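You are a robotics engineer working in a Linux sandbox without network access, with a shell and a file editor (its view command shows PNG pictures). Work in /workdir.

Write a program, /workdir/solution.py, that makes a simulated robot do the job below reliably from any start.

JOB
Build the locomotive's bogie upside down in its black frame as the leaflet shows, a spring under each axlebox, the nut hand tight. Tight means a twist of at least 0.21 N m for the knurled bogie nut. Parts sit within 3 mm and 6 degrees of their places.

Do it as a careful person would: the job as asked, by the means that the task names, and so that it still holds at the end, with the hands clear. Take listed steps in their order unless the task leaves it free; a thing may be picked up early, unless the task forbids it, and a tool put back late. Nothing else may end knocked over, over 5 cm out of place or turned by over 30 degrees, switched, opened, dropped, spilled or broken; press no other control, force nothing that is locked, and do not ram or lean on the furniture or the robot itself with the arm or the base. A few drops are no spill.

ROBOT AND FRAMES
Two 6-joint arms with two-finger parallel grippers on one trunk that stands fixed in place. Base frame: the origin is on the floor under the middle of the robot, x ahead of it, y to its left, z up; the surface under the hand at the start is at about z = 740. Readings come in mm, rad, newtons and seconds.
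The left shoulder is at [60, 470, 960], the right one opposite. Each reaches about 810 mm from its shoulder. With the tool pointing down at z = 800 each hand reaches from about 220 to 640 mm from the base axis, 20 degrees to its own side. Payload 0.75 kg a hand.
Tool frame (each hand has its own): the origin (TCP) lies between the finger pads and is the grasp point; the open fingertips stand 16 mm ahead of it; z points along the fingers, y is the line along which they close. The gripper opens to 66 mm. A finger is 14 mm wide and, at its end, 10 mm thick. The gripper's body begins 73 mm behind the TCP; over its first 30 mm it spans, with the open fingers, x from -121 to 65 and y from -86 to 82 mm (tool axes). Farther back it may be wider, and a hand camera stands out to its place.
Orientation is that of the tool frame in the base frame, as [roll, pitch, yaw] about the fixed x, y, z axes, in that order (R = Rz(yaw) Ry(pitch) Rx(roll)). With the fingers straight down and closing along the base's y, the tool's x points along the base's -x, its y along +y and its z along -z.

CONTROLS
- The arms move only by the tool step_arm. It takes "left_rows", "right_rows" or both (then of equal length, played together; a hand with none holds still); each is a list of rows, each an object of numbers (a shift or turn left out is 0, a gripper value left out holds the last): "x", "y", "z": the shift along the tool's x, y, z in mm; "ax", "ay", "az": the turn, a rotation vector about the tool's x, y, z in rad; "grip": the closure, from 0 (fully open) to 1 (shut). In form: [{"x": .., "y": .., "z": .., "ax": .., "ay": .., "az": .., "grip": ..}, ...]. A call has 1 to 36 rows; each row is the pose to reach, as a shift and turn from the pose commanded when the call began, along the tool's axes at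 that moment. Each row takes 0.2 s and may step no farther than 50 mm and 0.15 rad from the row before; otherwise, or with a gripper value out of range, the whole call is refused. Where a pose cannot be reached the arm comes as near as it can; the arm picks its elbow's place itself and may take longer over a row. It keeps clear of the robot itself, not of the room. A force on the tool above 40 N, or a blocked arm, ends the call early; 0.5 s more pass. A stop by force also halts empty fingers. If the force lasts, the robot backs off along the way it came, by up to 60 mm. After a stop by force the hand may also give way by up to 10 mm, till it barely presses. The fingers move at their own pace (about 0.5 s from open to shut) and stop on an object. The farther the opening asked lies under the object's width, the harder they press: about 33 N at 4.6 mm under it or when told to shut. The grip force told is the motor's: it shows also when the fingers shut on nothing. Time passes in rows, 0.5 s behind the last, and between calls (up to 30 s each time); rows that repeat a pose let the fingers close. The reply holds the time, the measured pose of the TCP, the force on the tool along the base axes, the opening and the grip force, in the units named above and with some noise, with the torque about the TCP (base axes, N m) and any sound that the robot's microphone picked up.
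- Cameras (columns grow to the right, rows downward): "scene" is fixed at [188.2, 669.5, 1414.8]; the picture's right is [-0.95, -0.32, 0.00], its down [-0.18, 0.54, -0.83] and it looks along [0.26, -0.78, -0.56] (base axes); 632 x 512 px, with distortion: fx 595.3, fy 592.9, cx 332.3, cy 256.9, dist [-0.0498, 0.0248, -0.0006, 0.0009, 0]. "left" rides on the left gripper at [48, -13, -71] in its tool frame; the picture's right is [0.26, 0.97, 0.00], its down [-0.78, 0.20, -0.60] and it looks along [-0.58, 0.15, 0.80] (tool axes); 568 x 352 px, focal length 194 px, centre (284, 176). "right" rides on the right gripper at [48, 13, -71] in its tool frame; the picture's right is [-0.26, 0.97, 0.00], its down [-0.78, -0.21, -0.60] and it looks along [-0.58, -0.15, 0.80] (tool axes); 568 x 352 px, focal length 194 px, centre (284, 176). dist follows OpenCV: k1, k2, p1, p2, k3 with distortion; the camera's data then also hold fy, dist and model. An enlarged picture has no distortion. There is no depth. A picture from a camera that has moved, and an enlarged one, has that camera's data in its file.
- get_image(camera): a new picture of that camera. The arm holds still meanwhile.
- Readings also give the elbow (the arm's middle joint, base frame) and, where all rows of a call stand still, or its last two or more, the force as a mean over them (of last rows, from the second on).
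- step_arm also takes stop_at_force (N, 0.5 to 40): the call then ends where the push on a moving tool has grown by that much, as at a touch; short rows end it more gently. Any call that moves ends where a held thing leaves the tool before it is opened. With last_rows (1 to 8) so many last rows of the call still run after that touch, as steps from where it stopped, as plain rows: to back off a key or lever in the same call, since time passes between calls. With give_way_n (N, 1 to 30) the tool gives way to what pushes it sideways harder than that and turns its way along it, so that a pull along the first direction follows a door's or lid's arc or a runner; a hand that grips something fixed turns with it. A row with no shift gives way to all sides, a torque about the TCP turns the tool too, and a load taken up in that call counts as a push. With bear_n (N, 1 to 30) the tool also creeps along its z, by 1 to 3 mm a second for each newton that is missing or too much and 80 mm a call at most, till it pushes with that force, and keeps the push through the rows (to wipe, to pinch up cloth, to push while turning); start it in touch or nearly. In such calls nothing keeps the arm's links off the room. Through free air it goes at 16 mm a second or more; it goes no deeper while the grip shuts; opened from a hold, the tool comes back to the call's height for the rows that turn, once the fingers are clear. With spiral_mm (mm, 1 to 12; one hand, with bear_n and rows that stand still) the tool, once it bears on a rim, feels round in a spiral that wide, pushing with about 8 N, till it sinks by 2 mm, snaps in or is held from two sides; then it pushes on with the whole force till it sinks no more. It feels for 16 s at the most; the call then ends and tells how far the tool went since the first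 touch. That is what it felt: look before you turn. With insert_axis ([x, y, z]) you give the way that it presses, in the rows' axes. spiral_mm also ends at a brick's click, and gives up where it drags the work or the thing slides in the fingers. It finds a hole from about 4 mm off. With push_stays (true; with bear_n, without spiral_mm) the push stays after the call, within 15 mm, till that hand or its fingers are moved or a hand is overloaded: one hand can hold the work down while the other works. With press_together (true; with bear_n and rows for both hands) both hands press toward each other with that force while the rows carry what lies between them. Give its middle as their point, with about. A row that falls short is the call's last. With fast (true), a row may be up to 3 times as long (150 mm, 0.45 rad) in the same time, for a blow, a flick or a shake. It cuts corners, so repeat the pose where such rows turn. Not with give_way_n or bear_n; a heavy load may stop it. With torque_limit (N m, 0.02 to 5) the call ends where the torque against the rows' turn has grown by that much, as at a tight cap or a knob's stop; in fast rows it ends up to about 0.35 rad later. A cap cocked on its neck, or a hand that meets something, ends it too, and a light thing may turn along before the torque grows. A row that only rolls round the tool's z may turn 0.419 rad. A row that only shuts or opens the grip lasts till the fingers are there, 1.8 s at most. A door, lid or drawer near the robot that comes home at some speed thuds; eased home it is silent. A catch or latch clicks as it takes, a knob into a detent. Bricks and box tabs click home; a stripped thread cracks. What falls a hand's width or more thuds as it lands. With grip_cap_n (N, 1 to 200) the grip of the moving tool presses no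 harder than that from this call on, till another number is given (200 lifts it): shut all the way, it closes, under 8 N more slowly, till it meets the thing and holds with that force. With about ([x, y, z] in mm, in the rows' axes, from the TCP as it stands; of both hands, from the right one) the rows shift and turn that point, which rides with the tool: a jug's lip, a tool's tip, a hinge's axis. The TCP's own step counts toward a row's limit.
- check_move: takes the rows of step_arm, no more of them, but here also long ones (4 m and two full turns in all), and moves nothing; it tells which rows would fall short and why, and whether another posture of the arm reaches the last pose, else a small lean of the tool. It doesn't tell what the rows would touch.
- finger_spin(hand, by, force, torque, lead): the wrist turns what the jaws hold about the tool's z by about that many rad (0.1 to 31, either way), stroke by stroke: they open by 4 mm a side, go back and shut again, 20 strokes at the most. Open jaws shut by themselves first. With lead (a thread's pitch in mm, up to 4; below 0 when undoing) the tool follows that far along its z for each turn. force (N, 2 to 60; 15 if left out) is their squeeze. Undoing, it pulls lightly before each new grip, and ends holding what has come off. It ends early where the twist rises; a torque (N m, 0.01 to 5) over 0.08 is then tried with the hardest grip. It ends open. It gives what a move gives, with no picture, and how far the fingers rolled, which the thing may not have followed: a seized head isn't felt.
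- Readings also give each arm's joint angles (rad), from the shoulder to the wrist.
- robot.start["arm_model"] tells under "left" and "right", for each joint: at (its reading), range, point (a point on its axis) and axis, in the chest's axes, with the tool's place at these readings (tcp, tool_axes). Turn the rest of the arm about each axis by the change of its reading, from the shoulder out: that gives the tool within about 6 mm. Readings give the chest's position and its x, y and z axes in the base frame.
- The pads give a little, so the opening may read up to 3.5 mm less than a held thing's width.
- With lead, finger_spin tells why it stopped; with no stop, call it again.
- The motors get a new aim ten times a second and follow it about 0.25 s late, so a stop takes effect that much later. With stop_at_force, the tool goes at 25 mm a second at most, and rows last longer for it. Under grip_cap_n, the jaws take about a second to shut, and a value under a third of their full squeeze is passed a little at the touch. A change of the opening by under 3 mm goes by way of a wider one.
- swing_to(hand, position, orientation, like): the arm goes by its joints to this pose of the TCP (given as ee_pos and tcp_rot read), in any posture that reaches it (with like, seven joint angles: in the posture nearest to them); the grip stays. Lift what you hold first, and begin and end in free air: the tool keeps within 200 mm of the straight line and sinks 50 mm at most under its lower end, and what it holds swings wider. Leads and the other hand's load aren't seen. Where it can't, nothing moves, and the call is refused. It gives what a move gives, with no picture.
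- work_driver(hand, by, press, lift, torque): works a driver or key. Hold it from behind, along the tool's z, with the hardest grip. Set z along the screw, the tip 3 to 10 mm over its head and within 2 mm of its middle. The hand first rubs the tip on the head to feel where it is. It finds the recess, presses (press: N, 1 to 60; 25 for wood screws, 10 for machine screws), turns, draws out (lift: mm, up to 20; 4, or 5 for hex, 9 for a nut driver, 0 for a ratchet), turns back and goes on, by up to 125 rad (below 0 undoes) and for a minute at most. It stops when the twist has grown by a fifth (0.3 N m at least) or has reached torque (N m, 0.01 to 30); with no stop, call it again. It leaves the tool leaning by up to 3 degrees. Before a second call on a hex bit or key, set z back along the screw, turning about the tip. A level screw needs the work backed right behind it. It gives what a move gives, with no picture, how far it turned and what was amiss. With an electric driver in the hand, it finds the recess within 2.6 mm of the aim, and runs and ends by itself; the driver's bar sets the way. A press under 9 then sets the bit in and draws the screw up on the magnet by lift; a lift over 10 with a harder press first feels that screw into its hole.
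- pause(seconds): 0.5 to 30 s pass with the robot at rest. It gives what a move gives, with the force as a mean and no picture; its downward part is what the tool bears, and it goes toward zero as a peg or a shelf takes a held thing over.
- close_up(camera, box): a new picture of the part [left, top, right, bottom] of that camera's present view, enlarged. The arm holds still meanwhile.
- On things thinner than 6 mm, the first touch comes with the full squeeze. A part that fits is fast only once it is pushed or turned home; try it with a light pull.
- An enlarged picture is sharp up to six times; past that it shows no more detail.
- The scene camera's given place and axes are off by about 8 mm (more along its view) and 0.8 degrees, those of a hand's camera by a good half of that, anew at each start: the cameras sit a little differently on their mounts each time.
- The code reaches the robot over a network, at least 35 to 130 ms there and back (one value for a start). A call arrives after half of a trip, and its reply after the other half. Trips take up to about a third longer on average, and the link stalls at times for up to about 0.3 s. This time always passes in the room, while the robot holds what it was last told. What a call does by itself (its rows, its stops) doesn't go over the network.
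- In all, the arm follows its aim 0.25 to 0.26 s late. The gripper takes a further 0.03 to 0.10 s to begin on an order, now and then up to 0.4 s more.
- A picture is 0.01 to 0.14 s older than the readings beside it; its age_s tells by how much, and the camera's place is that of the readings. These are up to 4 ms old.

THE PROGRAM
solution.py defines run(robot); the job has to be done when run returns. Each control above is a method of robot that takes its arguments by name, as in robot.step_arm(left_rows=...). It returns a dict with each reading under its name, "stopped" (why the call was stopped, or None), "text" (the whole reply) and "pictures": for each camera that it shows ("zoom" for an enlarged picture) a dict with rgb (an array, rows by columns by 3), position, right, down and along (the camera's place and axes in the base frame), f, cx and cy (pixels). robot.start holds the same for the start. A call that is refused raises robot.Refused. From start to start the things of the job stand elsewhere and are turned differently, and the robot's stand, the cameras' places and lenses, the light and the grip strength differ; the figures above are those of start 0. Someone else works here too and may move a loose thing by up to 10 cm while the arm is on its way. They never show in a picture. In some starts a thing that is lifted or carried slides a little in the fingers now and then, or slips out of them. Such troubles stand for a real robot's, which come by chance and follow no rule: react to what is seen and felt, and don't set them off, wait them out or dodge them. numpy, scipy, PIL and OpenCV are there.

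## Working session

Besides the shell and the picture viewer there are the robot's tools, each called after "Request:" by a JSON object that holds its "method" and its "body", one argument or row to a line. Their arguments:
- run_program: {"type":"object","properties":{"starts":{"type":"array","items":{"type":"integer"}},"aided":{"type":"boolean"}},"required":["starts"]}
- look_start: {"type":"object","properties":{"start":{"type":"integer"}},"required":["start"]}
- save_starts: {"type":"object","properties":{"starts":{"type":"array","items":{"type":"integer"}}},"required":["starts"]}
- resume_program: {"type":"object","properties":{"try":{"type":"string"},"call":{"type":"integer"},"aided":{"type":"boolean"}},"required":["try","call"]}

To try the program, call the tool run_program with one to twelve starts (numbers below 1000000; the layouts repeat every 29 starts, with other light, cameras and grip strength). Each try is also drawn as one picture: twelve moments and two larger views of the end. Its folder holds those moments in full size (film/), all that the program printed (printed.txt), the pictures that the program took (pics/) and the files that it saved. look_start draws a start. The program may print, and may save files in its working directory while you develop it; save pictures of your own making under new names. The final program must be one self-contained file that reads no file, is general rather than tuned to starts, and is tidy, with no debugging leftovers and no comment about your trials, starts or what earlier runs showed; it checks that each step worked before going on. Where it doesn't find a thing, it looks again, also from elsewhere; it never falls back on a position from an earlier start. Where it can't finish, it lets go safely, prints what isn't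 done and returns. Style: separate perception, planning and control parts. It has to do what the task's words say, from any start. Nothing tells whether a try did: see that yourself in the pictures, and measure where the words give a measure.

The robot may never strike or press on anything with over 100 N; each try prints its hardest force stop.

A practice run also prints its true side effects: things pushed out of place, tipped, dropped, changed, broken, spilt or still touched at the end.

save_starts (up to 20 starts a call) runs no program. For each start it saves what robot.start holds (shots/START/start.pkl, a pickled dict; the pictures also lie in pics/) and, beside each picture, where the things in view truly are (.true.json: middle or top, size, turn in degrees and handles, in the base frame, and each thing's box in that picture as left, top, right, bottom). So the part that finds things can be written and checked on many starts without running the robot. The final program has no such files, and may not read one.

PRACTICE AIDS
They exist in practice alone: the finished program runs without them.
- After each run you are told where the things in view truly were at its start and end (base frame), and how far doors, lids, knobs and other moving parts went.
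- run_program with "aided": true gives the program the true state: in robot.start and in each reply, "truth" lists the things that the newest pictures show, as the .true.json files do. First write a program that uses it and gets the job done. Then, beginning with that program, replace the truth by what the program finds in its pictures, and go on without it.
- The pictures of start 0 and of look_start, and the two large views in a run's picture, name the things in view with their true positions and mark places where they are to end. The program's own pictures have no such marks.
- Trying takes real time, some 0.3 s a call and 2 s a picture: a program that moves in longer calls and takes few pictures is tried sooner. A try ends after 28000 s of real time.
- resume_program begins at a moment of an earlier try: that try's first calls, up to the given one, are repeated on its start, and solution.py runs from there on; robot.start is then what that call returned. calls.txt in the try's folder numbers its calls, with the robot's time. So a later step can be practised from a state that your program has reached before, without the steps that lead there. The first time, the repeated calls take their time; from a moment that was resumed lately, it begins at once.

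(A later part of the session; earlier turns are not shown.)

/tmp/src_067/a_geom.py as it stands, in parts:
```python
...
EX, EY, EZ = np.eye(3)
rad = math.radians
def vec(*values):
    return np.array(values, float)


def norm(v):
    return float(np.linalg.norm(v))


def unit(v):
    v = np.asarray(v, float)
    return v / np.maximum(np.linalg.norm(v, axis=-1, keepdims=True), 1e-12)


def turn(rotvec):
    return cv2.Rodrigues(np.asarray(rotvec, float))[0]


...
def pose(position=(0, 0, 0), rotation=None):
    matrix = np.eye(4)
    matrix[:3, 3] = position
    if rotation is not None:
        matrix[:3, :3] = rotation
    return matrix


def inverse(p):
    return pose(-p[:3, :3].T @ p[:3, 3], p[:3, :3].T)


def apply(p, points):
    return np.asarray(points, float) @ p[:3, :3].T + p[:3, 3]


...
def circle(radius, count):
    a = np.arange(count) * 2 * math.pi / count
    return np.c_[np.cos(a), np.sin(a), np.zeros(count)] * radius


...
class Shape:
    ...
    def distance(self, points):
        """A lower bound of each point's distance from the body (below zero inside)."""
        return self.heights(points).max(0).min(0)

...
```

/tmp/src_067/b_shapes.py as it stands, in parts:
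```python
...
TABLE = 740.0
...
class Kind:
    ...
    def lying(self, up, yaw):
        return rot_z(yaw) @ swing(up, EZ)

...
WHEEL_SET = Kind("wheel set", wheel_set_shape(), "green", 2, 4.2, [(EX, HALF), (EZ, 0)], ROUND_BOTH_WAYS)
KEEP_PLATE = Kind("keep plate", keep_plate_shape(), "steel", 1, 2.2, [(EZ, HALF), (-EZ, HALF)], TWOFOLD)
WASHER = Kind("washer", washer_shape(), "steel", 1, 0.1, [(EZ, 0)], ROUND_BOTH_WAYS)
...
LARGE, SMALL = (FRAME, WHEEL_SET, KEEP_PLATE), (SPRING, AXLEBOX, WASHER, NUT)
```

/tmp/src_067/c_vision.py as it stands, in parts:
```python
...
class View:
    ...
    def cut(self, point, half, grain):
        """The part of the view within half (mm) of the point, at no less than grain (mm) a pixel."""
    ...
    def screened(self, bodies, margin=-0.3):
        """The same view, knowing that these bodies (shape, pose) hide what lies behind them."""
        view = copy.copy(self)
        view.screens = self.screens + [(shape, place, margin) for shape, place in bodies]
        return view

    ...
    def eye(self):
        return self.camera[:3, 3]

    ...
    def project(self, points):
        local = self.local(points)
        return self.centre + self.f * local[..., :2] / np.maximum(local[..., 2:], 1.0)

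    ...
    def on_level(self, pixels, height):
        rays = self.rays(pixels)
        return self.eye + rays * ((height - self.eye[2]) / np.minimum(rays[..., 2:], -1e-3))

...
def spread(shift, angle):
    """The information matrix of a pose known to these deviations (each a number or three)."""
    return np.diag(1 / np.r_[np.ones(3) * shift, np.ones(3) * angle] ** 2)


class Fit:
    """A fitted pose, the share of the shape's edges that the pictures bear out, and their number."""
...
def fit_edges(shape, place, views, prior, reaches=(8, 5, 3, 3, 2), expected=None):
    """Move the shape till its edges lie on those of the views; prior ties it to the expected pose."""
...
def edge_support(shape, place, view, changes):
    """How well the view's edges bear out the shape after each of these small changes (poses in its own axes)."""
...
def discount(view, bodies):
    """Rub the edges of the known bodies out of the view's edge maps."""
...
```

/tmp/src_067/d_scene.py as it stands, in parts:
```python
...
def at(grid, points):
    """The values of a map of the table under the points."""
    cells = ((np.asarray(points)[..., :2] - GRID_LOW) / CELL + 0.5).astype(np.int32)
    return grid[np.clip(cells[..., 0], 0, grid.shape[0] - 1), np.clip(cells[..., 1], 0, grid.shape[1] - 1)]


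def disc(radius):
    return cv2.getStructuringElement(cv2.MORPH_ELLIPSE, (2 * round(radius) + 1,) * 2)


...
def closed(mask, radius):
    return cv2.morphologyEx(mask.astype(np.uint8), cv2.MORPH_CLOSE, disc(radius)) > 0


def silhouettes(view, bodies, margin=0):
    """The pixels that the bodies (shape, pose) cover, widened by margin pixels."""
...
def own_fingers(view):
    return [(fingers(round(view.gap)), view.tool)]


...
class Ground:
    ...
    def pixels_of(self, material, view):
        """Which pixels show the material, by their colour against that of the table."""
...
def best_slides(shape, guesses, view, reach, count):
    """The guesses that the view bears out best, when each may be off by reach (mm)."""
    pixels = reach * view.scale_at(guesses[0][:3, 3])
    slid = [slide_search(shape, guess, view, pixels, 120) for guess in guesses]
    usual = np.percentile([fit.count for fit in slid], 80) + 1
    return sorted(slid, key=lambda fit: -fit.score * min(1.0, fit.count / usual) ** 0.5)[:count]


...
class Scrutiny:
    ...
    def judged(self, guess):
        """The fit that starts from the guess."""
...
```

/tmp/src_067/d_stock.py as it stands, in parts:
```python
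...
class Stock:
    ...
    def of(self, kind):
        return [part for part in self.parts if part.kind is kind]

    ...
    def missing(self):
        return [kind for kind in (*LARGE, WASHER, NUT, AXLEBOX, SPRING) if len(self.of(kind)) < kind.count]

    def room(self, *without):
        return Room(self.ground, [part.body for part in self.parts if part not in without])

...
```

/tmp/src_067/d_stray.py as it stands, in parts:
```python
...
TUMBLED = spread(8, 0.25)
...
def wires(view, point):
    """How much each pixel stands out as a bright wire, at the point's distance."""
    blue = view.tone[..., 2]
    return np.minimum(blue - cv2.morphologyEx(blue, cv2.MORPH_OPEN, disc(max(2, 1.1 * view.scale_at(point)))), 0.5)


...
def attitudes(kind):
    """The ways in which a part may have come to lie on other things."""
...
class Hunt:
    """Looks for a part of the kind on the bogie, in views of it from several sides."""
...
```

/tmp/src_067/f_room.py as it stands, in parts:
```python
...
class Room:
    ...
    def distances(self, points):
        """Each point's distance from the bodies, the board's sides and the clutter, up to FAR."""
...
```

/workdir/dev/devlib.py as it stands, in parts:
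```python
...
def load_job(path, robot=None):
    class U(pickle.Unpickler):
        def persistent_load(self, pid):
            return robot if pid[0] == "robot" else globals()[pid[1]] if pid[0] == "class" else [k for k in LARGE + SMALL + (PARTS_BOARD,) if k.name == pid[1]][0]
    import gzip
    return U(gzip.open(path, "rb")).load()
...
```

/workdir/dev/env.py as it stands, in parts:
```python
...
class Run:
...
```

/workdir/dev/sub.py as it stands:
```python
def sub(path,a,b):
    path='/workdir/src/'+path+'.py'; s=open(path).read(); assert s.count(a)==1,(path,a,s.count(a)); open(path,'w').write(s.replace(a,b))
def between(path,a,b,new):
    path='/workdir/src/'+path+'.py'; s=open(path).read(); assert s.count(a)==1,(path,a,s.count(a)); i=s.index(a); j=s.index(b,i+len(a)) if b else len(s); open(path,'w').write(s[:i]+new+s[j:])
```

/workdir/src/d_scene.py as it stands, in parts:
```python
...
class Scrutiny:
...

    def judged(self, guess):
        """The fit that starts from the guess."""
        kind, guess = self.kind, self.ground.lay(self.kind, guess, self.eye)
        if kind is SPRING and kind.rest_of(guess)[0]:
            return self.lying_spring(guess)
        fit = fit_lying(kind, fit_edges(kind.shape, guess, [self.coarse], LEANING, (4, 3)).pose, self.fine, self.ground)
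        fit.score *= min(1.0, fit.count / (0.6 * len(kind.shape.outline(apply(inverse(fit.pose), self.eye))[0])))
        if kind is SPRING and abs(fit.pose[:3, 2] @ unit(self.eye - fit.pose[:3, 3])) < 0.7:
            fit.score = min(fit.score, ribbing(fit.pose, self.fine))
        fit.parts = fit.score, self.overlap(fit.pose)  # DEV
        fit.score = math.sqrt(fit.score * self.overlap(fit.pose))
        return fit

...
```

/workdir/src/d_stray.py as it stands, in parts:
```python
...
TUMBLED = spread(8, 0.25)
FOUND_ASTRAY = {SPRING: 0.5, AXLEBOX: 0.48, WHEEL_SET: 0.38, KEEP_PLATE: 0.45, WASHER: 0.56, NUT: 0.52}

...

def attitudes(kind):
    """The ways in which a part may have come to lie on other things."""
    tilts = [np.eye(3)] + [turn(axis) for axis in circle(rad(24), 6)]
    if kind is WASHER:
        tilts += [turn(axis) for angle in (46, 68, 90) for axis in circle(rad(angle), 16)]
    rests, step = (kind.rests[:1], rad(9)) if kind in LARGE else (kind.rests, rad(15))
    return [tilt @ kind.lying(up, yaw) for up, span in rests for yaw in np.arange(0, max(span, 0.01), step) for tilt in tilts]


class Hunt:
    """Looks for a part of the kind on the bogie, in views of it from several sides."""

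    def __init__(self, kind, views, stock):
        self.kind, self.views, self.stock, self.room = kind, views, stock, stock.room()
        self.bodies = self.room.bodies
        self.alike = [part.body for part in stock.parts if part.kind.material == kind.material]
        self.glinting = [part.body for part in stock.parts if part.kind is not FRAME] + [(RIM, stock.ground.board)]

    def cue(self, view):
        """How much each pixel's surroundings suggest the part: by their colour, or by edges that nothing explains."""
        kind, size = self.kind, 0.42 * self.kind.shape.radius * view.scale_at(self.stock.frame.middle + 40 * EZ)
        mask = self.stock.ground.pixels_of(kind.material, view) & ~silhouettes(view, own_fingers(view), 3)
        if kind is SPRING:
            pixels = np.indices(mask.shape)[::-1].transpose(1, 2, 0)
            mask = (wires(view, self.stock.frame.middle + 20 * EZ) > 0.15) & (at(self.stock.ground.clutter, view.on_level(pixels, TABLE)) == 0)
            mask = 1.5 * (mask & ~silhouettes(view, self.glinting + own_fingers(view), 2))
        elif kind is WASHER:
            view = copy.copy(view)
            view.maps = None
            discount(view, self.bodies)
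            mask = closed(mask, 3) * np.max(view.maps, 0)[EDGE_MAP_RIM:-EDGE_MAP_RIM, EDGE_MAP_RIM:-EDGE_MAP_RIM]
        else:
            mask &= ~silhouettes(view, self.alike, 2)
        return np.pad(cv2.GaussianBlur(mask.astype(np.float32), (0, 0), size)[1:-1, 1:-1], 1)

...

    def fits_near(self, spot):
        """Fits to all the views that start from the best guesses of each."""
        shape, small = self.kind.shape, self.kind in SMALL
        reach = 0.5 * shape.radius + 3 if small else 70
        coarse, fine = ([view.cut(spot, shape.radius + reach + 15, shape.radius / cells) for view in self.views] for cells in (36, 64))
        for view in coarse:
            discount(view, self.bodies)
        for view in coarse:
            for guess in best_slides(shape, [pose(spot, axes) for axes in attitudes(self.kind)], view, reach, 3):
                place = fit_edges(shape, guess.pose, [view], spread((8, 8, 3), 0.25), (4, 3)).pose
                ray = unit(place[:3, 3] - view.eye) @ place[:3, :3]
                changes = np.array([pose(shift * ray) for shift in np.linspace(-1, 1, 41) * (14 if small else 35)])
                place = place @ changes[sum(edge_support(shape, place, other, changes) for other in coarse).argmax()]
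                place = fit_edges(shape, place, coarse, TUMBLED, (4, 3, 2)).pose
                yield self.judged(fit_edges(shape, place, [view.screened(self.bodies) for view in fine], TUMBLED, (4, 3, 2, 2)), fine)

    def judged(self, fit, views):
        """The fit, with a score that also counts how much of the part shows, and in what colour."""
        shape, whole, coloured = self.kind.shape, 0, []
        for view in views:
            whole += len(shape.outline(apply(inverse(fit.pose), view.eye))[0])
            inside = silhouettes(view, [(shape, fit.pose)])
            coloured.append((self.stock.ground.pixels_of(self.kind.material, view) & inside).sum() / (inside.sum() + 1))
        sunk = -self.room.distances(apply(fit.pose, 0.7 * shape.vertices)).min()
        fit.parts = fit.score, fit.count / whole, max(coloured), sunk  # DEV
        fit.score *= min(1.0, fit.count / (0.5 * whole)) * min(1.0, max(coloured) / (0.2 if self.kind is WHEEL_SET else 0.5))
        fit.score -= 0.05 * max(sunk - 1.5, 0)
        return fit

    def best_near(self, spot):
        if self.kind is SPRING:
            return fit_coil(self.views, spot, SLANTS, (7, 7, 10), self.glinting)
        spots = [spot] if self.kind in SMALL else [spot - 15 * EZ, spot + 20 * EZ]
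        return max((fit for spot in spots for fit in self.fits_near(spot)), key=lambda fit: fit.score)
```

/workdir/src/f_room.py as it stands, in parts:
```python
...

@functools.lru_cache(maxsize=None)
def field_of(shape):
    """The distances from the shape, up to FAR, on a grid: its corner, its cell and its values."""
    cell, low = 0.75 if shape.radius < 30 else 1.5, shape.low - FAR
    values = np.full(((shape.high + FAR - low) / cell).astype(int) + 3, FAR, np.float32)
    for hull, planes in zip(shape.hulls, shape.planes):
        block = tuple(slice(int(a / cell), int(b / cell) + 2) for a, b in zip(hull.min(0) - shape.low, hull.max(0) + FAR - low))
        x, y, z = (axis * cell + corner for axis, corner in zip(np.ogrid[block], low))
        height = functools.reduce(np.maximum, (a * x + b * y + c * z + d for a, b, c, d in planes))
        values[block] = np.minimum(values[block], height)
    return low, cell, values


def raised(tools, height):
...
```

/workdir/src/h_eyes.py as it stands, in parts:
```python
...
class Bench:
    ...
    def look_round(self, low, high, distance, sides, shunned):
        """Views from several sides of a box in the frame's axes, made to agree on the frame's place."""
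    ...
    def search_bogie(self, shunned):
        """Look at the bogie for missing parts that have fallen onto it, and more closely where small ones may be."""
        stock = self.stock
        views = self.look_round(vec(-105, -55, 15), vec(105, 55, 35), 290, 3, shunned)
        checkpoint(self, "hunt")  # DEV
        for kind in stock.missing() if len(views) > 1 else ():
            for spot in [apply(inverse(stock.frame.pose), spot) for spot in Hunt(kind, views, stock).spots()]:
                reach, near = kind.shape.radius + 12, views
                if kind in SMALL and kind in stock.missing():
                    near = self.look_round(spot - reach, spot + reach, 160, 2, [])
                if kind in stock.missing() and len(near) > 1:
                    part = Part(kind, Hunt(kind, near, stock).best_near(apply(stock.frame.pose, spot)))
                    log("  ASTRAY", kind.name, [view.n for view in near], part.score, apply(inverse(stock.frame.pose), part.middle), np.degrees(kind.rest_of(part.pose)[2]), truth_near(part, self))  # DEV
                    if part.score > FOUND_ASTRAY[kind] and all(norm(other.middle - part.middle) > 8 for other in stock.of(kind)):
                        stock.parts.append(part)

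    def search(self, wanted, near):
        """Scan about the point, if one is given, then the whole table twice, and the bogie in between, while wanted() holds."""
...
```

View /tmp/a.png

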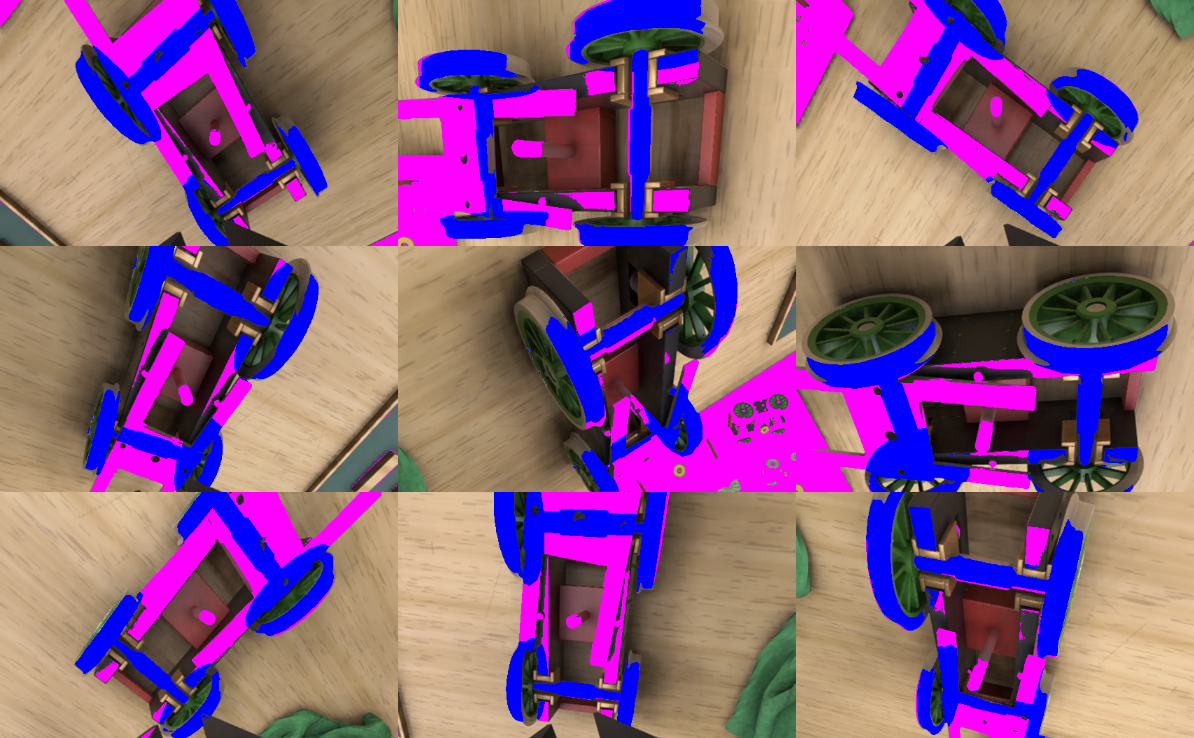

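```bash
cd /workdir; grep -n "def keep_plate_shape" -A10 src/b_shapes.py | cut -c1-160;  grep -n "def wheel_set_shape" -A14 src/b_shapes.py | cut -c1-160; grep -n "def closed" -A4 src/*.py; grep -n "def cut" -A16 src/c_vision.py; cat > /tmp/e.py <<'E'
exec(open('dev/sub.py').read())
between('d_stray','def attitudes(kind):','class Hunt:','''def attitudes(kind):
    """The ways in which a part may have come to lie on other things."""
    rings = [(11, 6), (22, 12), (35, 14), (50, 16)] if kind in LARGE else [(24, 6)] + [(46, 16), (68, 16), (90, 16)] * (kind is WASHER)
    tilts = [np.eye(3)] + [turn(axis) for angle, count in rings for axis in circle(rad(angle), count)]
    rests, step = (kind.rests[:1], rad(7.5)) if kind in LARGE else (kind.rests, rad(15))
    return np.array([tilt @ kind.lying(up, yaw) for up, span in rests for yaw in np.arange(0, max(span, 0.01), step) for tilt in tilts])


def filling(shape, count):
    """So many points, well spread, inside the shape."""
    points = np.stack(np.meshgrid(*map(np.arange, shape.low + 1, shape.high, (2, 2, 2))), -1).reshape(-1, 3)
    points = points[shape.distance(points) < -0.9]
    chosen, gaps = [], np.full(len(points), np.inf)
    for _ in range(count):
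        chosen.append(points[gaps.argmax()])
        gaps = np.minimum(gaps, np.linalg.norm(points - chosen[-1], axis=1))
    return np.array(chosen)


''')
sub('d_stray','''    def fits_near(self, spot):
        """Fits to all the views that start from the best guesses of each."""
        shape, small = self.kind.shape, self.kind in SMALL
        reach = 0.5 * shape.radius + 3 if small else 70
''','''    def carved(self, points):
        """For each point: 1 if it is free and has the part's colours in the views that show it, -1 if not."""
        ground, votes = self.stock.ground, []
        for view in self.views:
            coloured = closed(ground.pixels_of("steel", view) | ground.pixels_of(self.kind.material, view), 3) > 0
            shown = ~silhouettes(view, own_fingers(view), 2)
            vote = np.pad((shown * np.where(cv2.dilate(coloured.astype(np.uint8), disc(2)), 1, -1))[1:-1, 1:-1], 1)
            votes.append(map_coordinates(vote, view.project(points).T[::-1], order=0))
        merit = np.where(np.min(votes, 0) < 0, -1, np.sum(votes, 0) > 1)
        merit[merit > 0] = np.where(self.room.distances(points[merit > 0]) > 0, 1, -1)
        return np.where(points[:, 2] > TABLE - 2, merit, -1).astype(np.int8)

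    def large_fits(self, spot):
        """Fits that start from the poses in which the part best fills the space that has its colours."""
        shape, cell, reach = self.kind.shape, 4.0, np.array((26, 22, 12))
        rim, frame, found = math.ceil(shape.radius / cell), self.stock.frame.pose[:3, :3], []
        cells = np.moveaxis(np.indices(2 * (reach + rim) + 1), 0, -1) - reach - rim
        merits = self.carved(spot + cell * cells.reshape(-1, 3) @ frame.T).reshape(cells.shape[:3])
        windows, points = np.lib.stride_tricks.sliding_window_view(merits, 2 * reach + 1), filling(shape, 90)
        for axes in attitudes(self.kind):
            total = windows[tuple((points @ axes.T / cell).round().astype(int).T + rim)].sum(0, dtype=np.int8)
            found.append((total.max(), pose(spot + cell * frame @ (np.unravel_index(total.argmax(), total.shape) - reach), frame @ axes)))
        coarse, fine = ([view.cut(spot, 220, size).screened(self.bodies) for view in self.views] for size in (1.4, 0.9))
        for _, place in sorted(found, key=lambda guess: -guess[0])[:12]:
            log("guess", _, apply(inverse(self.stock.frame.pose), place[:3, 3]))  # DEV
            place = fit_edges(shape, place, coarse, TUMBLED, (6, 5, 4, 3, 2)).pose
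            yield self.judged(fit_edges(shape, place, fine, TUMBLED, (4, 3, 2, 2)), fine)

    def fits_near(self, spot):
        """Fits of a small part to all the views that start from the best guesses of each."""
        shape, small = self.kind.shape, self.kind in SMALL
        reach = 0.5 * shape.radius + 3 if small else 70
''')
E
python3 /tmp/e.py; cat > /tmp/a.py <<'E'
exec(open('/workdir/dev/t_plan.py').read().split("if __name__")[0])
log=lambda *a:None
import re
def cases(run,kind,remove=False):
    R=Run(run); sets=[eval(re.search(r'\[[\d, ]*\]',l).group(0)) for l in open(R.d+'/log.txt') if 'ASTRAY' in l and ('keep' in l or 'wheel' in l)]
    for f,ns in zip(sorted(_g.glob(R.d+'/job_*hunt.pk')),sets): yield run,R,f,ns,kind,remove
C=list(cases('067_96',KEEP_PLATE))+list(cases('064_85',KEEP_PLATE))+list(cases('055_49',WHEEL_SET))+list(cases('062_66',WHEEL_SET))[:3]+list(cases('064_82',WHEEL_SET))[:2]+list(cases('064_85',WHEEL_SET,True))+list(cases('067_96',WHEEL_SET,True))[:2]
for run,R,f,ns,kind,remove in C[int(sys.argv[1])::2]:
    j=load_job(f); S=j.stock; V=[R.view(n) for n in ns]
    if remove: S.parts.remove(S.of(WHEEL_SET)[1])
    H=Hunt(kind,V,S); t=time.time()
    F=list(H.large_fits(S.frame.middle+55*EZ)); f=max(F,key=lambda f:f.score)
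    print(run,kind.name,remove,ns[0],'%.2f'%f.score,np.round(f.parts,2),apply(inverse(S.frame.pose),f.pose[:3,3]).round(),'%.1fs'%(time.time()-t),' '.join('%d'%(10*x.score) for x in F),flush=True)
E
(python3 /tmp/a.py 0 > /tmp/o0 2>&1 &  python3 /tmp/a.py 1 > /tmp/o1 2>&1; wait); sort /tmp/o0 /tmp/o1
```

```text
106:def keep_plate_shape():
107-    shape = Shape(1.5)
108-    shape.box((-22, -36, -4), (22, 36, 4))
109-    shape.ring(4.35, pose(4 * EZ))
110-    for side in (1, -1):
111-        shape.ring(2.8, pose((0, 30 * side, 4)))
112-        for end in (1, -1):
113-            shape.box((22 * end, 24 * side, -4), (88 * end, 36 * side, -0.6))
114-    return shape.finish()
115-
116-
93:def wheel_set_shape():
94-    """The axle lies along z."""
95-    shape = Shape(2.0)
96-    shape.lathe([(6.5, -15.6), (6.5, 15.6)])
97-    for side in (pose(), pose(rotation=rot_x(math.pi))):
98-        shape.lathe([(5, 16.6), (5, 42)], side, rings=[])
99-        shape.lathe([(39, 42), (39, 44.1)], side)
100-        shape.lathe([(36.7, 44.1), (36, 53)], side, rings=[1])
101-        for z in (42, 53):
102-            shape.ring(30.6, side @ pose(z * EZ))
103-    return shape.finish()
104-
105-
106-def keep_plate_shape():
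107-    shape = Shape(1.5)
src/d_scene.py:28:def closed(mask, radius):
src/d_scene.py-29-    return cv2.morphologyEx(mask.astype(np.uint8), cv2.MORPH_CLOSE, disc(radius)) > 0
src/d_scene.py-30-
src/d_scene.py-31-
src/d_scene.py-32-def silhouettes(view, bodies, margin=0):
23:    def cut(self, point, half, grain):
24-        """The part of the view within half (mm) of the point, at no less than grain (mm) a pixel."""
25-        scale = self.scale_at(point)
26-        low = np.clip(self.project(point) - half * scale, 0, self.size - 24).astype(int)
27-        high = np.clip(self.project(point) + half * scale, low + 24, self.size).astype(int)
28-        factor = min(1.0, 1 / (grain * scale))
29-        view = copy.copy(self)
30-        view.show(cv2.resize(self.rgb[low[1]:high[1], low[0]:high[0]], None, fx=factor, fy=factor, interpolation=cv2.INTER_AREA))
31-        view.f, view.centre = self.f * factor, (self.centre - low + 0.5) * factor - 0.5
32-        return view
33-
34-    def screened(self, bodies, margin=-0.3):
35-        """The same view, knowing that these bodies (shape, pose) hide what lies behind them."""
36-        view = copy.copy(self)
37-        view.screens = self.screens + [(shape, place, margin) for shape, place in bodies]
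38-        return view
39-
055_49 wheel set False 135 0.33 [0.62 0.62 0.17 5.21] [63. -1. 49.] 7.9s 2 3 1 2 3 3 3 1 3 2 3 1
055_49 wheel set False 149 0.29 [ 0.29  0.7   0.55 -5.42] [ 20. -86.  39.] 6.6s 2 2 2 2 2 2 2 2 2 2 2 2
062_66 wheel set False 164 0.02 [  0.12   0.1    0.15 -10.  ] [-103.   92.  107.] 4.6s 0 0 0 0 0 0 0 0 0 0 0 0
062_66 wheel set False 188 0.00 [  0.15   0.02   0.   -10.  ] [-89. -79.  91.] 4.1s 0 0 0 0 0 0 0 0 0 0 0 0
062_66 wheel set False 226 0.00 [ 0.41  0.07  0.   -5.86] [-103.  -72.   88.] 5.2s 0 0 0 0 0 0 0 0 0 0 0 0
064_82 wheel set False 178 0.00 [  0.21   0.04   0.   -10.  ] [-99.  91.  78.] 4.1s 0 0 0 0 0 0 0 0 0 0 0 0
064_82 wheel set False 202 0.00 [ 0.19  0.71  0.   -4.74] [19. 69. 82.] 7.0s 0 0 0 0 0 0 0 0 0 0 0 0
064_85 keep plate False 175 0.14 [ 0.34  0.2   0.57 -5.16] [ 99. -29.  97.] 4.2s 1 1 1 0 1 1 1 1 1 0 0 1
064_85 keep plate False 189 0.01 [  0.56   0.01   0.42 -10.  ] [104. -88.  95.] 4.4s 0 0 0 0 0 0 0 0 0 0 0 0
064_85 wheel set True 175 0.43 [0.62 0.57 0.22 5.27] [-60.   0.  43.] 8.7s 4 3 4 1 2 3 2 1 1 2 2 3
064_85 wheel set True 189 0.31 [0.64 0.53 0.16 5.3 ] [-59.   0.  43.] 9.1s 0 2 3 3 2 3 3 2 1 2 3 1
067_96 keep plate False 153 0.82 [ 0.82  0.81  0.97 -3.33] [60.  2. 61.] 10.4s 8 8 8 8 8 8 8 8 8 8 8 8
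067_96 keep plate False 167 0.75 [ 0.75  0.78  0.92 -2.74] [60.  1. 61.] 8.9s 7 7 1 2 1 2 2 1 7 7 3 1
067_96 keep plate False 191 0.72 [ 0.72  0.68  0.96 -5.61] [60.  1. 63.] 7.7s 7 7 7 3 0 1 2 2 7 7 7 2
067_96 keep plate False 229 0.78 [ 0.78  0.78  0.94 -3.36] [60.  1. 62.] 7.8s 1 1 7 3 0 1 3 2 1 7 7 3
067_96 keep plate False 285 0.86 [ 0.86  0.67  0.96 -1.49] [60. -1. 58.] 9.2s 8 8 8 8 8 8 8 8 8 8 8 8
067_96 keep plate False 341 0.81 [ 0.81  0.77  0.96 -3.6 ] [59.  1. 61.] 8.9s 8 8 8 8 8 0 8 0 8 8 0 8
067_96 keep plate False 397 0.78 [ 0.78  0.78  0.95 -4.4 ] [60.  0. 63.] 6.6s 7 7 7 7 7 2 7 7 5 7 7 1
067_96 wheel set True 153 0.24 [0.61 0.69 0.14 5.25] [-60.  -0.  43.] 7.3s 2 2 2 2 2 0 0 2 2 -1 0 0
067_96 wheel set True 167 0.02 [ 0.36  0.42  0.01 -7.49] [93.  7. 85.] 5.4s 0 0 0 0 0 0 0 0 0 0 0 0
```

```bash
cd /workdir; cat > /tmp/e.py <<'E'
exec(open('dev/sub.py').read())
between('d_stray','def filling(shape, count):','class Hunt:','''@functools.lru_cache(maxsize=None)
def filling(shape):
    """Points that are well spread inside the shape."""
    points = np.stack(np.meshgrid(*map(np.arange, shape.low + 1, shape.high, (2, 2, 2))), -1).reshape(-1, 3)
    points = points[shape.distance(points) < -0.9]
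    chosen, gaps = [], np.full(len(points), np.inf)
    for _ in range(90):
        chosen.append(points[gaps.argmax()])
        gaps = np.minimum(gaps, np.linalg.norm(points - chosen[-1], axis=1))
    return np.array(chosen)


''')
between('d_stray','    def carved(self, points):','    def judged(self','''    def carved(self, points):
        """For each point: 1 if it is free and has the part's colours in the views, -1 if not, 0 if too few show it."""
        ground, votes = self.stock.ground, []
        for view in self.views:
            coloured = closed(ground.pixels_of("steel", view) | ground.pixels_of(self.kind.material, view), 3)
            vote = np.where(cv2.dilate(coloured.astype(np.uint8), disc(2)), 1, -1) * ~silhouettes(view, own_fingers(view), 2)
            votes.append(map_coordinates(vote, view.project(points).T[::-1], order=0))
        merit = np.where(np.min(votes, 0) < 0, -1, np.sum(votes, 0) > 1)
        merit[merit > 0] = np.where(self.room.distances(points[merit > 0]) > 0, 1, -1)
        return np.where(points[:, 2] > TABLE - 2, merit, -1).astype(np.int8)

    def large_fits(self, spot):
        """Fits that start from the poses in which the part best fills the space that has its colours."""
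        shape, frame, cell, reach = self.kind.shape, self.stock.frame.pose[:3, :3], 4.0, np.array((26, 22, 12))
        rim, guesses = math.ceil(shape.radius / cell), []
        cells = np.moveaxis(np.indices(2 * (reach + rim) + 1), 0, -1) - reach - rim
        merits = self.carved(spot + cell * cells.reshape(-1, 3) @ frame.T).reshape(cells.shape[:3])
        windows = np.lib.stride_tricks.sliding_window_view(merits, 2 * reach + 1)
        for axes in attitudes(self.kind):
            total = windows[tuple((filling(shape) @ axes.T / cell).round().astype(int).T + rim)].sum(0, dtype=np.int8)
            shift = cell * (np.unravel_index(total.argmax(), total.shape) - reach)
            guesses.append(Fit(pose(spot + frame @ shift, frame @ axes), int(total.max()), 0))
        coarse, fine = ([view.cut(spot, 220, grain).screened(self.bodies) for view in self.views] for grain in (1.4, 0.9))
        for guess in sorted(guesses, key=lambda guess: -guess.score)[:12]:
            place = fit_edges(shape, guess.pose, coarse, TUMBLED, (6, 5, 4, 3, 2)).pose
            yield self.judged(fit_edges(shape, place, fine, TUMBLED, (4, 3, 2, 2)), fine)

    def small_fits(self, spot):
        """Fits to all the views that start from the best guesses of each."""
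        shape, reach = self.kind.shape, 0.5 * self.kind.shape.radius + 3
        coarse, fine = ([view.cut(spot, shape.radius + reach + 15, shape.radius / cells) for view in self.views] for cells in (36, 64))
        for view in coarse:
            discount(view, self.bodies)
        for view in coarse:
            for guess in best_slides(shape, [pose(spot, axes) for axes in attitudes(self.kind)], view, reach, 3):
                place = fit_edges(shape, guess.pose, [view], spread((8, 8, 3), 0.25), (4, 3)).pose
                ray = unit(place[:3, 3] - view.eye) @ place[:3, :3]
                changes = np.array([pose(shift * ray) for shift in np.linspace(-14, 14, 41)])
                place = place @ changes[sum(edge_support(shape, place, other, changes) for other in coarse).argmax()]
                place = fit_edges(shape, place, coarse, TUMBLED, (4, 3, 2)).pose
                yield self.judged(fit_edges(shape, place, [view.screened(self.bodies) for view in fine], TUMBLED, (4, 3, 2, 2)), fine)

''')
sub('d_stray','''apply(fit.pose, 0.7 * shape.vertices)''','''apply(fit.pose, filling(shape) if self.kind in LARGE else 0.7 * shape.vertices)''')
sub('d_stray','''(0.2 if self.kind is WHEEL_SET else 0.5)''','''(0.1 if self.kind is WHEEL_SET else 0.5)''')
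sub('d_stray','''        spots = [spot] if self.kind in SMALL else [spot - 15 * EZ, spot + 20 * EZ]
        return max((fit for spot in spots for fit in self.fits_near(spot)), key=lambda fit: fit.score)''','''        return max(self.small_fits(spot) if self.kind in SMALL else self.large_fits(spot), key=lambda fit: fit.score)''')
sub('d_stray','WHEEL_SET: 0.38','WHEEL_SET: 0.43')
sub('h_eyes','''        views = self.look_round(vec(-105, -55, 15), vec(105, 55, 35), 290, 3, shunned)
''','''        wider = vec(35, 20, 0) * any(kind in LARGE for kind in stock.missing())
        views = self.look_round(vec(-105, -55, 15) - wider, vec(105, 55, 35) + wider, 290, 3, shunned)
''')
E
python3 /tmp/e.py; sed -i 's/^    print(run/    if run=="055_49": tile([draw(v,[(kind.shape,f.pose)],0.8,0.7) for v in V],3,labels=[""]*3); os.rename("\/tmp\/a.png","\/tmp\/a%d.png"%ns[0])\n    print(run/' /tmp/a.py
(python3 /tmp/a.py 0 > /tmp/o0 2>&1 &  python3 /tmp/a.py 1 > /tmp/o1 2>&1; wait); sort /tmp/o0 /tmp/o1; python3 -c "
import cv2,numpy as np
cv2.imwrite('/tmp/a.png',np.vstack([cv2.imread('/tmp/a%d.png'%n) for n in (135,149)]))"
```

```text
055_49 wheel set False 135 0.62 [ 0.62  0.62  0.17 -0.36] [63. -1. 49.] 9.2s 5 6 6 5 6 4 6 6 4 6 4 3
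055_49 wheel set False 149 0.21 [0.25 0.68 0.63 2.33] [ 19. -87.  36.] 6.1s 1 1 0 2 1 1 0 0 0 0 1 1
062_66 wheel set False 164 0.03 [  0.21   0.12   0.06 -10.  ] [-100.   91.  106.] 3.5s 0 0 0 0 0 0 0 0 0 0 0 0
062_66 wheel set False 188 0.09 [0.27 0.67 0.49 5.18] [16. 84. 44.] 3.8s 0 0 0 0 0 0 0 0 0 0 0 0
062_66 wheel set False 226 0.00 [0.41 0.07 0.   0.82] [-103.  -72.   88.] 4.6s 0 0 0 0 0 0 0 0 -1 0 0 0
064_82 wheel set False 178 0.00 [  0.21   0.04   0.   -10.  ] [-99.  91.  78.] 4.2s 0 0 0 0 0 0 0 0 0 0 0 0
064_82 wheel set False 202 0.00 [0.14 0.72 0.   0.63] [19. 79. 74.] 6.0s -1 -1 -1 0 -1 -1 -1 0 -1 0 -1 -1
064_85 keep plate False 175 0.14 [0.34 0.2  0.57 0.19] [ 99. -29.  97.] 4.9s 1 1 0 0 1 1 1 1 0 0 1 0
064_85 keep plate False 189 0.01 [  0.56   0.01   0.42 -10.  ] [104. -88.  95.] 4.4s 0 0 0 0 0 0 0 0 0 0 0 0
064_85 wheel set True 175 0.62 [ 0.62  0.57  0.22 -0.6 ] [-60.   0.  43.] 8.3s 6 5 6 3 4 5 4 4 3 4 4 5
064_85 wheel set True 189 0.64 [ 0.64  0.54  0.15 -0.9 ] [-59.   1.  43.] 7.8s 6 3 5 6 4 6 6 6 3 6 4 3
067_96 keep plate False 153 0.82 [ 0.82  0.81  0.97 -2.33] [60.  2. 61.] 12.1s 8 8 8 8 8 8 8 8 8 8 8 8
067_96 keep plate False 167 0.75 [ 0.75  0.78  0.92 -2.53] [60.  1. 61.] 9.1s 7 7 1 1 1 1 0 3 1 7 7 1
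067_96 keep plate False 191 0.72 [ 0.72  0.68  0.96 -2.91] [60.  1. 63.] 8.3s 7 7 7 3 0 1 1 1 7 7 7 7
067_96 keep plate False 229 0.78 [ 0.78  0.78  0.94 -3.06] [60.  1. 62.] 8.9s 0 0 7 0 1 0 1 0 0 2 7 7
067_96 keep plate False 285 0.86 [ 0.86  0.67  0.96 -0.58] [60. -1. 58.] 10.6s 8 8 8 8 8 8 8 8 8 8 8 8
067_96 keep plate False 341 0.81 [ 0.81  0.77  0.96 -3.01] [59.  1. 61.] 10.2s 8 8 8 8 8 0 8 0 8 8 8 8
067_96 keep plate False 397 0.78 [ 0.78  0.78  0.95 -3.1 ] [60.  0. 63.] 8.0s 7 7 7 7 7 7 2 7 5 7 7 1
067_96 wheel set True 153 0.61 [ 0.61  0.69  0.14 -0.39] [-60.  -0.  43.] 5.5s 6 6 6 6 6 -1 6 0 0 0 6 0
067_96 wheel set True 167 0.04 [ 0.36  0.42  0.01 -2.98] [93.  7. 85.] 5.5s 0 0 0 0 0 0 0 0 0 0 0 0
```

View /tmp/a.png

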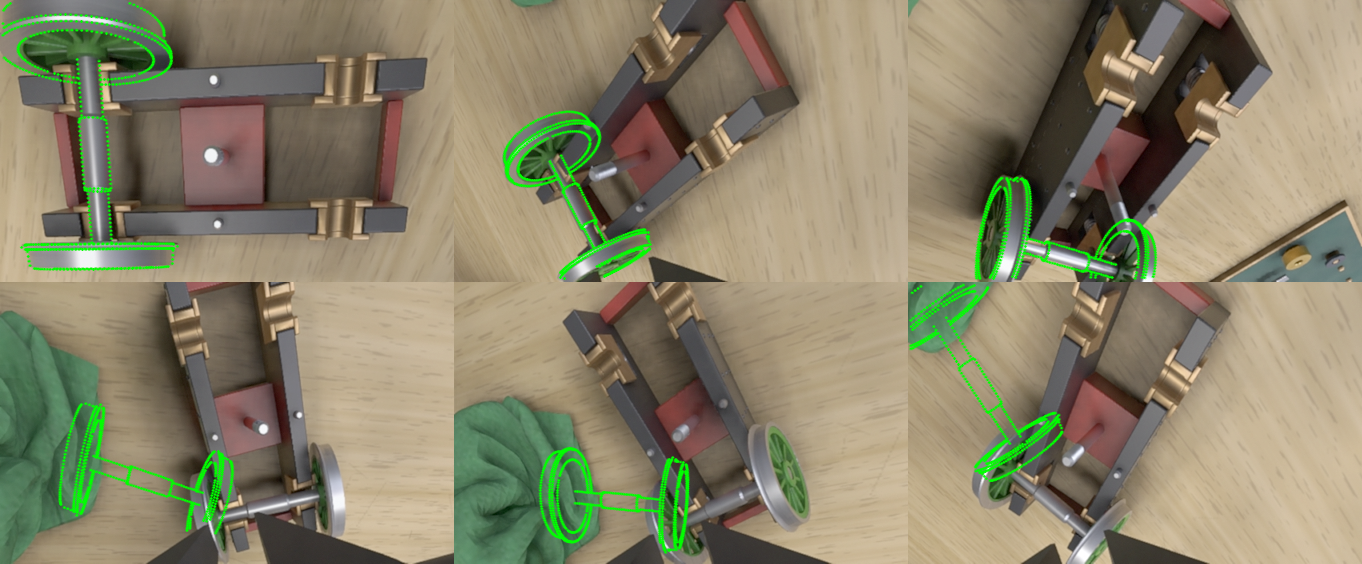

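```bash
cd /workdir; cat > /tmp/e.py <<'E'
exec(open('dev/sub.py').read())
sub('d_stray','''np.where(points[:, 2] > TABLE - 2, merit, -1)''','''np.where((points[:, 2] > TABLE - 2) & ((merit < 1) | at(ground.open, points)), merit, -1)''')
E
python3 /tmp/e.py; (python3 /tmp/a.py 0 > /tmp/o0 2>&1 &  python3 /tmp/a.py 1 > /tmp/o1 2>&1; wait); sort /tmp/o0 /tmp/o1; sed -n 44,100p src/d_scene.py
```

```text
055_49 wheel set False 135 0.62 [ 0.62  0.62  0.17 -0.36] [63. -1. 49.] 8.4s 5 6 6 5 6 4 6 6 4 6 4 3
055_49 wheel set False 149 0.21 [0.25 0.68 0.63 2.33] [ 19. -87.  36.] 6.4s 1 1 0 2 1 1 0 0 0 0 1 1
062_66 wheel set False 164 0.03 [  0.21   0.12   0.06 -10.  ] [-100.   91.  106.] 3.7s 0 0 0 0 0 0 0 0 0 0 0 0
062_66 wheel set False 188 0.09 [0.27 0.67 0.49 5.18] [16. 84. 44.] 4.5s 0 0 0 0 0 0 0 0 0 0 0 0
062_66 wheel set False 226 0.00 [0.41 0.07 0.   0.82] [-103.  -72.   88.] 4.6s 0 0 0 0 0 0 0 0 -1 0 0 0
064_82 wheel set False 178 0.00 [  0.21   0.04   0.   -10.  ] [-99.  91.  78.] 4.6s 0 0 0 0 0 0 0 0 0 0 0 0
064_82 wheel set False 202 0.00 [0.14 0.72 0.   0.63] [19. 79. 74.] 6.5s -1 -1 -1 0 -1 -1 -1 0 -1 0 -1 -1
064_85 keep plate False 175 0.14 [0.34 0.2  0.57 0.19] [ 99. -29.  97.] 4.6s 1 1 0 0 1 1 1 1 0 0 1 0
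064_85 keep plate False 189 0.01 [  0.56   0.01   0.42 -10.  ] [104. -88.  95.] 4.8s 0 0 0 0 0 0 0 0 0 0 0 0
064_85 wheel set True 175 0.62 [ 0.62  0.57  0.22 -0.6 ] [-60.   0.  43.] 7.4s 6 5 6 3 4 5 4 4 3 4 4 5
064_85 wheel set True 189 0.64 [ 0.64  0.54  0.15 -0.9 ] [-59.   1.  43.] 6.5s 6 3 5 6 4 6 6 6 3 6 4 3
067_96 keep plate False 153 0.82 [ 0.82  0.81  0.97 -2.33] [60.  2. 61.] 11.7s 8 8 8 8 8 8 8 8 8 8 8 8
067_96 keep plate False 167 0.75 [ 0.75  0.78  0.92 -2.53] [60.  1. 61.] 9.8s 7 7 1 1 1 1 0 3 1 7 7 1
067_96 keep plate False 191 0.72 [ 0.72  0.68  0.96 -2.91] [60.  1. 63.] 9.1s 7 7 7 3 0 1 1 1 7 7 7 7
067_96 keep plate False 229 0.78 [ 0.78  0.78  0.94 -3.06] [60.  1. 62.] 8.4s 0 0 7 0 1 0 1 0 0 2 7 7
067_96 keep plate False 285 0.86 [ 0.86  0.67  0.96 -0.58] [60. -1. 58.] 9.8s 8 8 8 8 8 8 8 8 8 8 8 8
067_96 keep plate False 341 0.81 [ 0.81  0.77  0.96 -3.01] [59.  1. 61.] 10.9s 8 8 8 8 8 0 8 0 8 8 8 8
067_96 keep plate False 397 0.78 [ 0.78  0.78  0.95 -3.1 ] [60.  0. 63.] 7.4s 7 7 7 7 7 7 7 5 7 7 3 7
067_96 wheel set True 153 0.61 [ 0.61  0.69  0.14 -0.39] [-60.  -0.  43.] 5.5s 6 6 6 6 6 -1 6 0 0 0 6 0
067_96 wheel set True 167 0.04 [ 0.36  0.42  0.01 -2.98] [93.  7. 85.] 6.2s 0 0 0 0 0 0 0 0 0 0 0 0
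def own_fingers(view):
    return [(fingers(round(view.gap)), view.tool)]


HOLDERS = {WASHER: (WASHER_REST, 4.0), KEEP_PLATE: (KEEP_PLATE_REST, 30.0)}


class Ground:
    """The table top as many wide views show it: the board, bare wood, and what stands about."""

    LEAFLET_SLOPE, LEAFLET_TOP, OTHER_PARTS_TOP, CLOTH_TOP = 2.1, 280.0, 122.0, 78.0
    NEXT_BENCH, NEXT_KIT = 52.0, 160.0

    def __init__(self, board, views, parts=()):
        self.board = board
        outside = self.beyond_board(GRID)
        red, green, blue = np.moveaxis(self.mosaic(views, [part.body for part in parts]), -1, 0)
        wood = patches((red - blue > 0.4) & (red - green > 0.15) & (green > -0.15), 3000 / CELL ** 2)[0]
        table = cv2.morphologyEx(wood.astype(np.uint8), cv2.MORPH_CLOSE, np.ones((1, round(400 / CELL) + 1)))
        paper = patches((blue > 0.35) & (red - blue < 0.45) & (outside > 12), 12000 / CELL ** 2)[0]
        depth = np.cumsum(np.maximum.accumulate(closed(paper, 14 / CELL), 0), 0) * CELL
        self.clutter = np.minimum(self.LEAFLET_SLOPE * depth + 10, self.LEAFLET_TOP) * (depth > 0)
        greenish = (red - green < 0.09) & (green > -0.3) & (outside > 30) & (depth == 0)
        cloth = closed(patches(greenish & (green - blue > 0.15), 4000 / CELL ** 2)[0], 20 / CELL)
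        mat = patches(greenish & (np.abs(green - blue) < 0.1) & ~cloth, 400 / CELL ** 2)[0]
        other_board = np.zeros(mat.shape, np.uint8)
        for outline in cv2.findContours(closed(mat, 25 / CELL).astype(np.uint8), cv2.RETR_EXTERNAL, cv2.CHAIN_APPROX_NONE)[0]:
            if cv2.contourArea(outline) > 8000 / CELL ** 2:
                cv2.fillConvexPoly(other_board, cv2.boxPoints(cv2.minAreaRect(outline)).astype(np.int32), 1)
        table, leftward = np.maximum.accumulate(table, 0) > 0, (GRID - board[:2, 3]) @ board[:2, 1] - BOARD_HALF[1]
        other_kit = (cv2.erode(other_board, disc(18 / CELL)) > 0) | table & (leftward > self.NEXT_KIT)
        self.clutter = np.max([self.clutter, self.CLOTH_TOP * cloth, BOARD_HEIGHT * cv2.dilate(other_board, disc(3)),
                               self.OTHER_PARTS_TOP * other_kit], 0)
        self.canopy = cv2.dilate(np.where(self.clutter > 0, TABLE + self.clutter, 0).astype(np.float32), disc(4 / CELL))
        self.open = table & (self.clutter == 0)
        self.room = cv2.distanceTransform((self.open & (leftward < self.NEXT_BENCH)).astype(np.uint8), cv2.DIST_L2, 3) * CELL
        bare = GRID[wood & (outside > 10) & (outside < 50)][::20]
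        bare = np.c_[bare, np.full(len(bare), TABLE)]
        self.wood = {side: np.median(np.vstack([view.sample(view.chroma(), view.project(bare)[None])[0][view.sees(bare)]
                                                for view in views if view.side == side]), 0)
                     for side in {view.side for view in views}}

    def mosaic(self, views, bodies):
        """The median colour of each spot of the table, seen past the bodies, as a log ratio to the colour of the mat."""
        points = np.dstack([GRID[::2, ::2], np.full(GRID[::2, ::2].shape[:2], TABLE + 4)])
        on_mat, layers = self.beyond_board(points) < -15, []
        for view in views:
            pixels = view.project(points)
            hidden = silhouettes(view, own_fingers(view), 8) | silhouettes(view, bodies, 3)
            clear = np.pad(~hidden[2:-2, 2:-2], 2).astype(np.float32)
            seen, tone = view.sample(clear, pixels) > 0.9, view.sample(view.tone, pixels)
            if (seen & on_mat).sum() > 800:
                layers.append(np.where(seen[..., None], tone - np.median(tone[seen & on_mat], 0), np.inf))
        layers = np.sort(layers, 0)
        middle = np.take_along_axis(layers, np.isfinite(layers).sum(0, keepdims=True) // 2, 0)[0]
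        return cv2.resize(np.nan_to_num(middle, posinf=-2), GRID.shape[1::-1], interpolation=cv2.INTER_NEAREST)
```

```bash
cd /workdir; cat > /tmp/e.py <<'E'
exec(open('dev/sub.py').read())
sub('d_stray','''np.where((points[:, 2] > TABLE - 2) & ((merit < 1) | at(ground.open, points)), merit, -1)''','''np.where(points[:, 2] > TABLE - 2, merit, -1)''')
sub('d_stray','''            vote = np.where(cv2.dilate(coloured.astype(np.uint8), disc(2)), 1, -1) * ~silhouettes(view, own_fingers(view), 2)
''','''            vote = np.where(cv2.dilate(coloured.astype(np.uint8), disc(2)), self.over_table(view), -1)
            vote *= ~silhouettes(view, own_fingers(view), 2)
''')
sub('d_stray','''            pixels = np.indices(mask.shape)[::-1].transpose(1, 2, 0)
            mask = (wires(view, self.stock.frame.middle + 20 * EZ) > 0.15) & (at(self.stock.ground.clutter, view.on_level(pixels, TABLE)) == 0)
''','''            mask = (wires(view, self.stock.frame.middle + 20 * EZ) > 0.15) & self.over_table(view)
''')
sub('d_stray','''    def cue(self, view):''','''    def over_table(self, view):
        """Which pixels have no clutter for their background."""
        pixels = np.indices(view.rgb.shape[:2])[::-1].transpose(1, 2, 0)
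        return at(self.stock.ground.clutter, view.on_level(pixels, TABLE)) == 0

    def cue(self, view):''')
E
python3 /tmp/e.py; (python3 /tmp/a.py 0 > /tmp/o0 2>&1 &  python3 /tmp/a.py 1 > /tmp/o1 2>&1; wait); sort /tmp/o0 /tmp/o1
```

```text
055_49 wheel set False 135 0.62 [ 0.62  0.62  0.17 -0.36] [63. -1. 49.] 8.2s 5 6 6 5 6 4 6 6 4 6 4 3
055_49 wheel set False 149 0.21 [0.25 0.68 0.63 2.33] [ 19. -87.  36.] 7.1s 1 1 0 2 1 1 0 0 0 0 1 1
062_66 wheel set False 164 0.03 [  0.21   0.12   0.06 -10.  ] [-100.   91.  106.] 3.8s 0 0 0 0 0 0 0 0 0 0 0 0
062_66 wheel set False 188 0.00 [ 0.15  0.02  0.   -6.7 ] [-89. -79.  91.] 3.8s 0 0 0 0 0 0 0 0 0 0 0 0
062_66 wheel set False 226 0.00 [0.41 0.07 0.   0.82] [-103.  -72.   88.] 4.8s 0 0 0 0 0 0 0 0 -1 0 0 0
064_82 wheel set False 178 0.00 [  0.21   0.04   0.   -10.  ] [-99.  91.  78.] 5.0s 0 0 0 0 0 0 0 0 0 0 0 0
064_82 wheel set False 202 0.00 [0.14 0.72 0.   0.63] [19. 79. 74.] 5.9s -1 -1 -1 0 -1 -1 -1 0 -1 0 -1 -1
064_85 keep plate False 175 0.14 [0.34 0.2  0.57 0.19] [ 99. -29.  97.] 4.3s 1 1 0 0 1 1 1 1 0 0 1 0
064_85 keep plate False 189 0.01 [  0.56   0.01   0.42 -10.  ] [104. -88.  95.] 3.9s 0 0 0 0 0 0 0 0 0 0 0 0
064_85 wheel set True 175 0.62 [ 0.62  0.57  0.22 -0.6 ] [-60.   0.  43.] 7.2s 6 5 6 3 4 5 4 4 3 4 4 5
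064_85 wheel set True 189 0.64 [ 0.64  0.54  0.15 -0.9 ] [-59.   1.  43.] 7.4s 6 3 5 6 4 6 6 6 3 6 4 3
067_96 keep plate False 153 0.82 [ 0.82  0.81  0.97 -2.33] [60.  2. 61.] 10.6s 8 8 8 8 8 8 8 8 8 8 8 0
067_96 keep plate False 167 0.75 [ 0.75  0.78  0.92 -2.53] [60.  1. 61.] 9.1s 1 7 7 1 1 1 7 1 7 1 2 3
067_96 keep plate False 191 0.72 [ 0.72  0.68  0.96 -2.9 ] [60.  1. 63.] 8.2s 7 7 7 0 3 1 7 0 6 7 7 7
067_96 keep plate False 229 0.78 [ 0.78  0.78  0.94 -3.06] [60.  1. 62.] 7.5s 1 0 0 0 0 2 0 0 7 0 7 3
067_96 keep plate False 285 0.86 [ 0.86  0.67  0.96 -0.59] [60. -1. 58.] 8.4s 8 8 8 8 8 8 8 8 8 1 8 8
067_96 keep plate False 341 0.81 [ 0.81  0.77  0.96 -3.01] [59.  1. 61.] 8.7s 8 8 8 8 0 0 5 8 8 0 0 8
067_96 keep plate False 397 0.78 [ 0.78  0.78  0.95 -3.32] [60.  0. 63.] 6.5s 7 0 7 1 1 0 7 7 1 0 0 7
067_96 wheel set True 153 0.61 [ 0.61  0.69  0.14 -0.39] [-60.  -0.  43.] 6.0s 6 6 6 6 6 6 6 5 6 6 6 4
067_96 wheel set True 167 0.02 [ 0.26  0.39  0.01 -0.9 ] [ 88.   9. 102.] 5.4s 0 0 0 0 0 0 0 0 0 0 0 0
```

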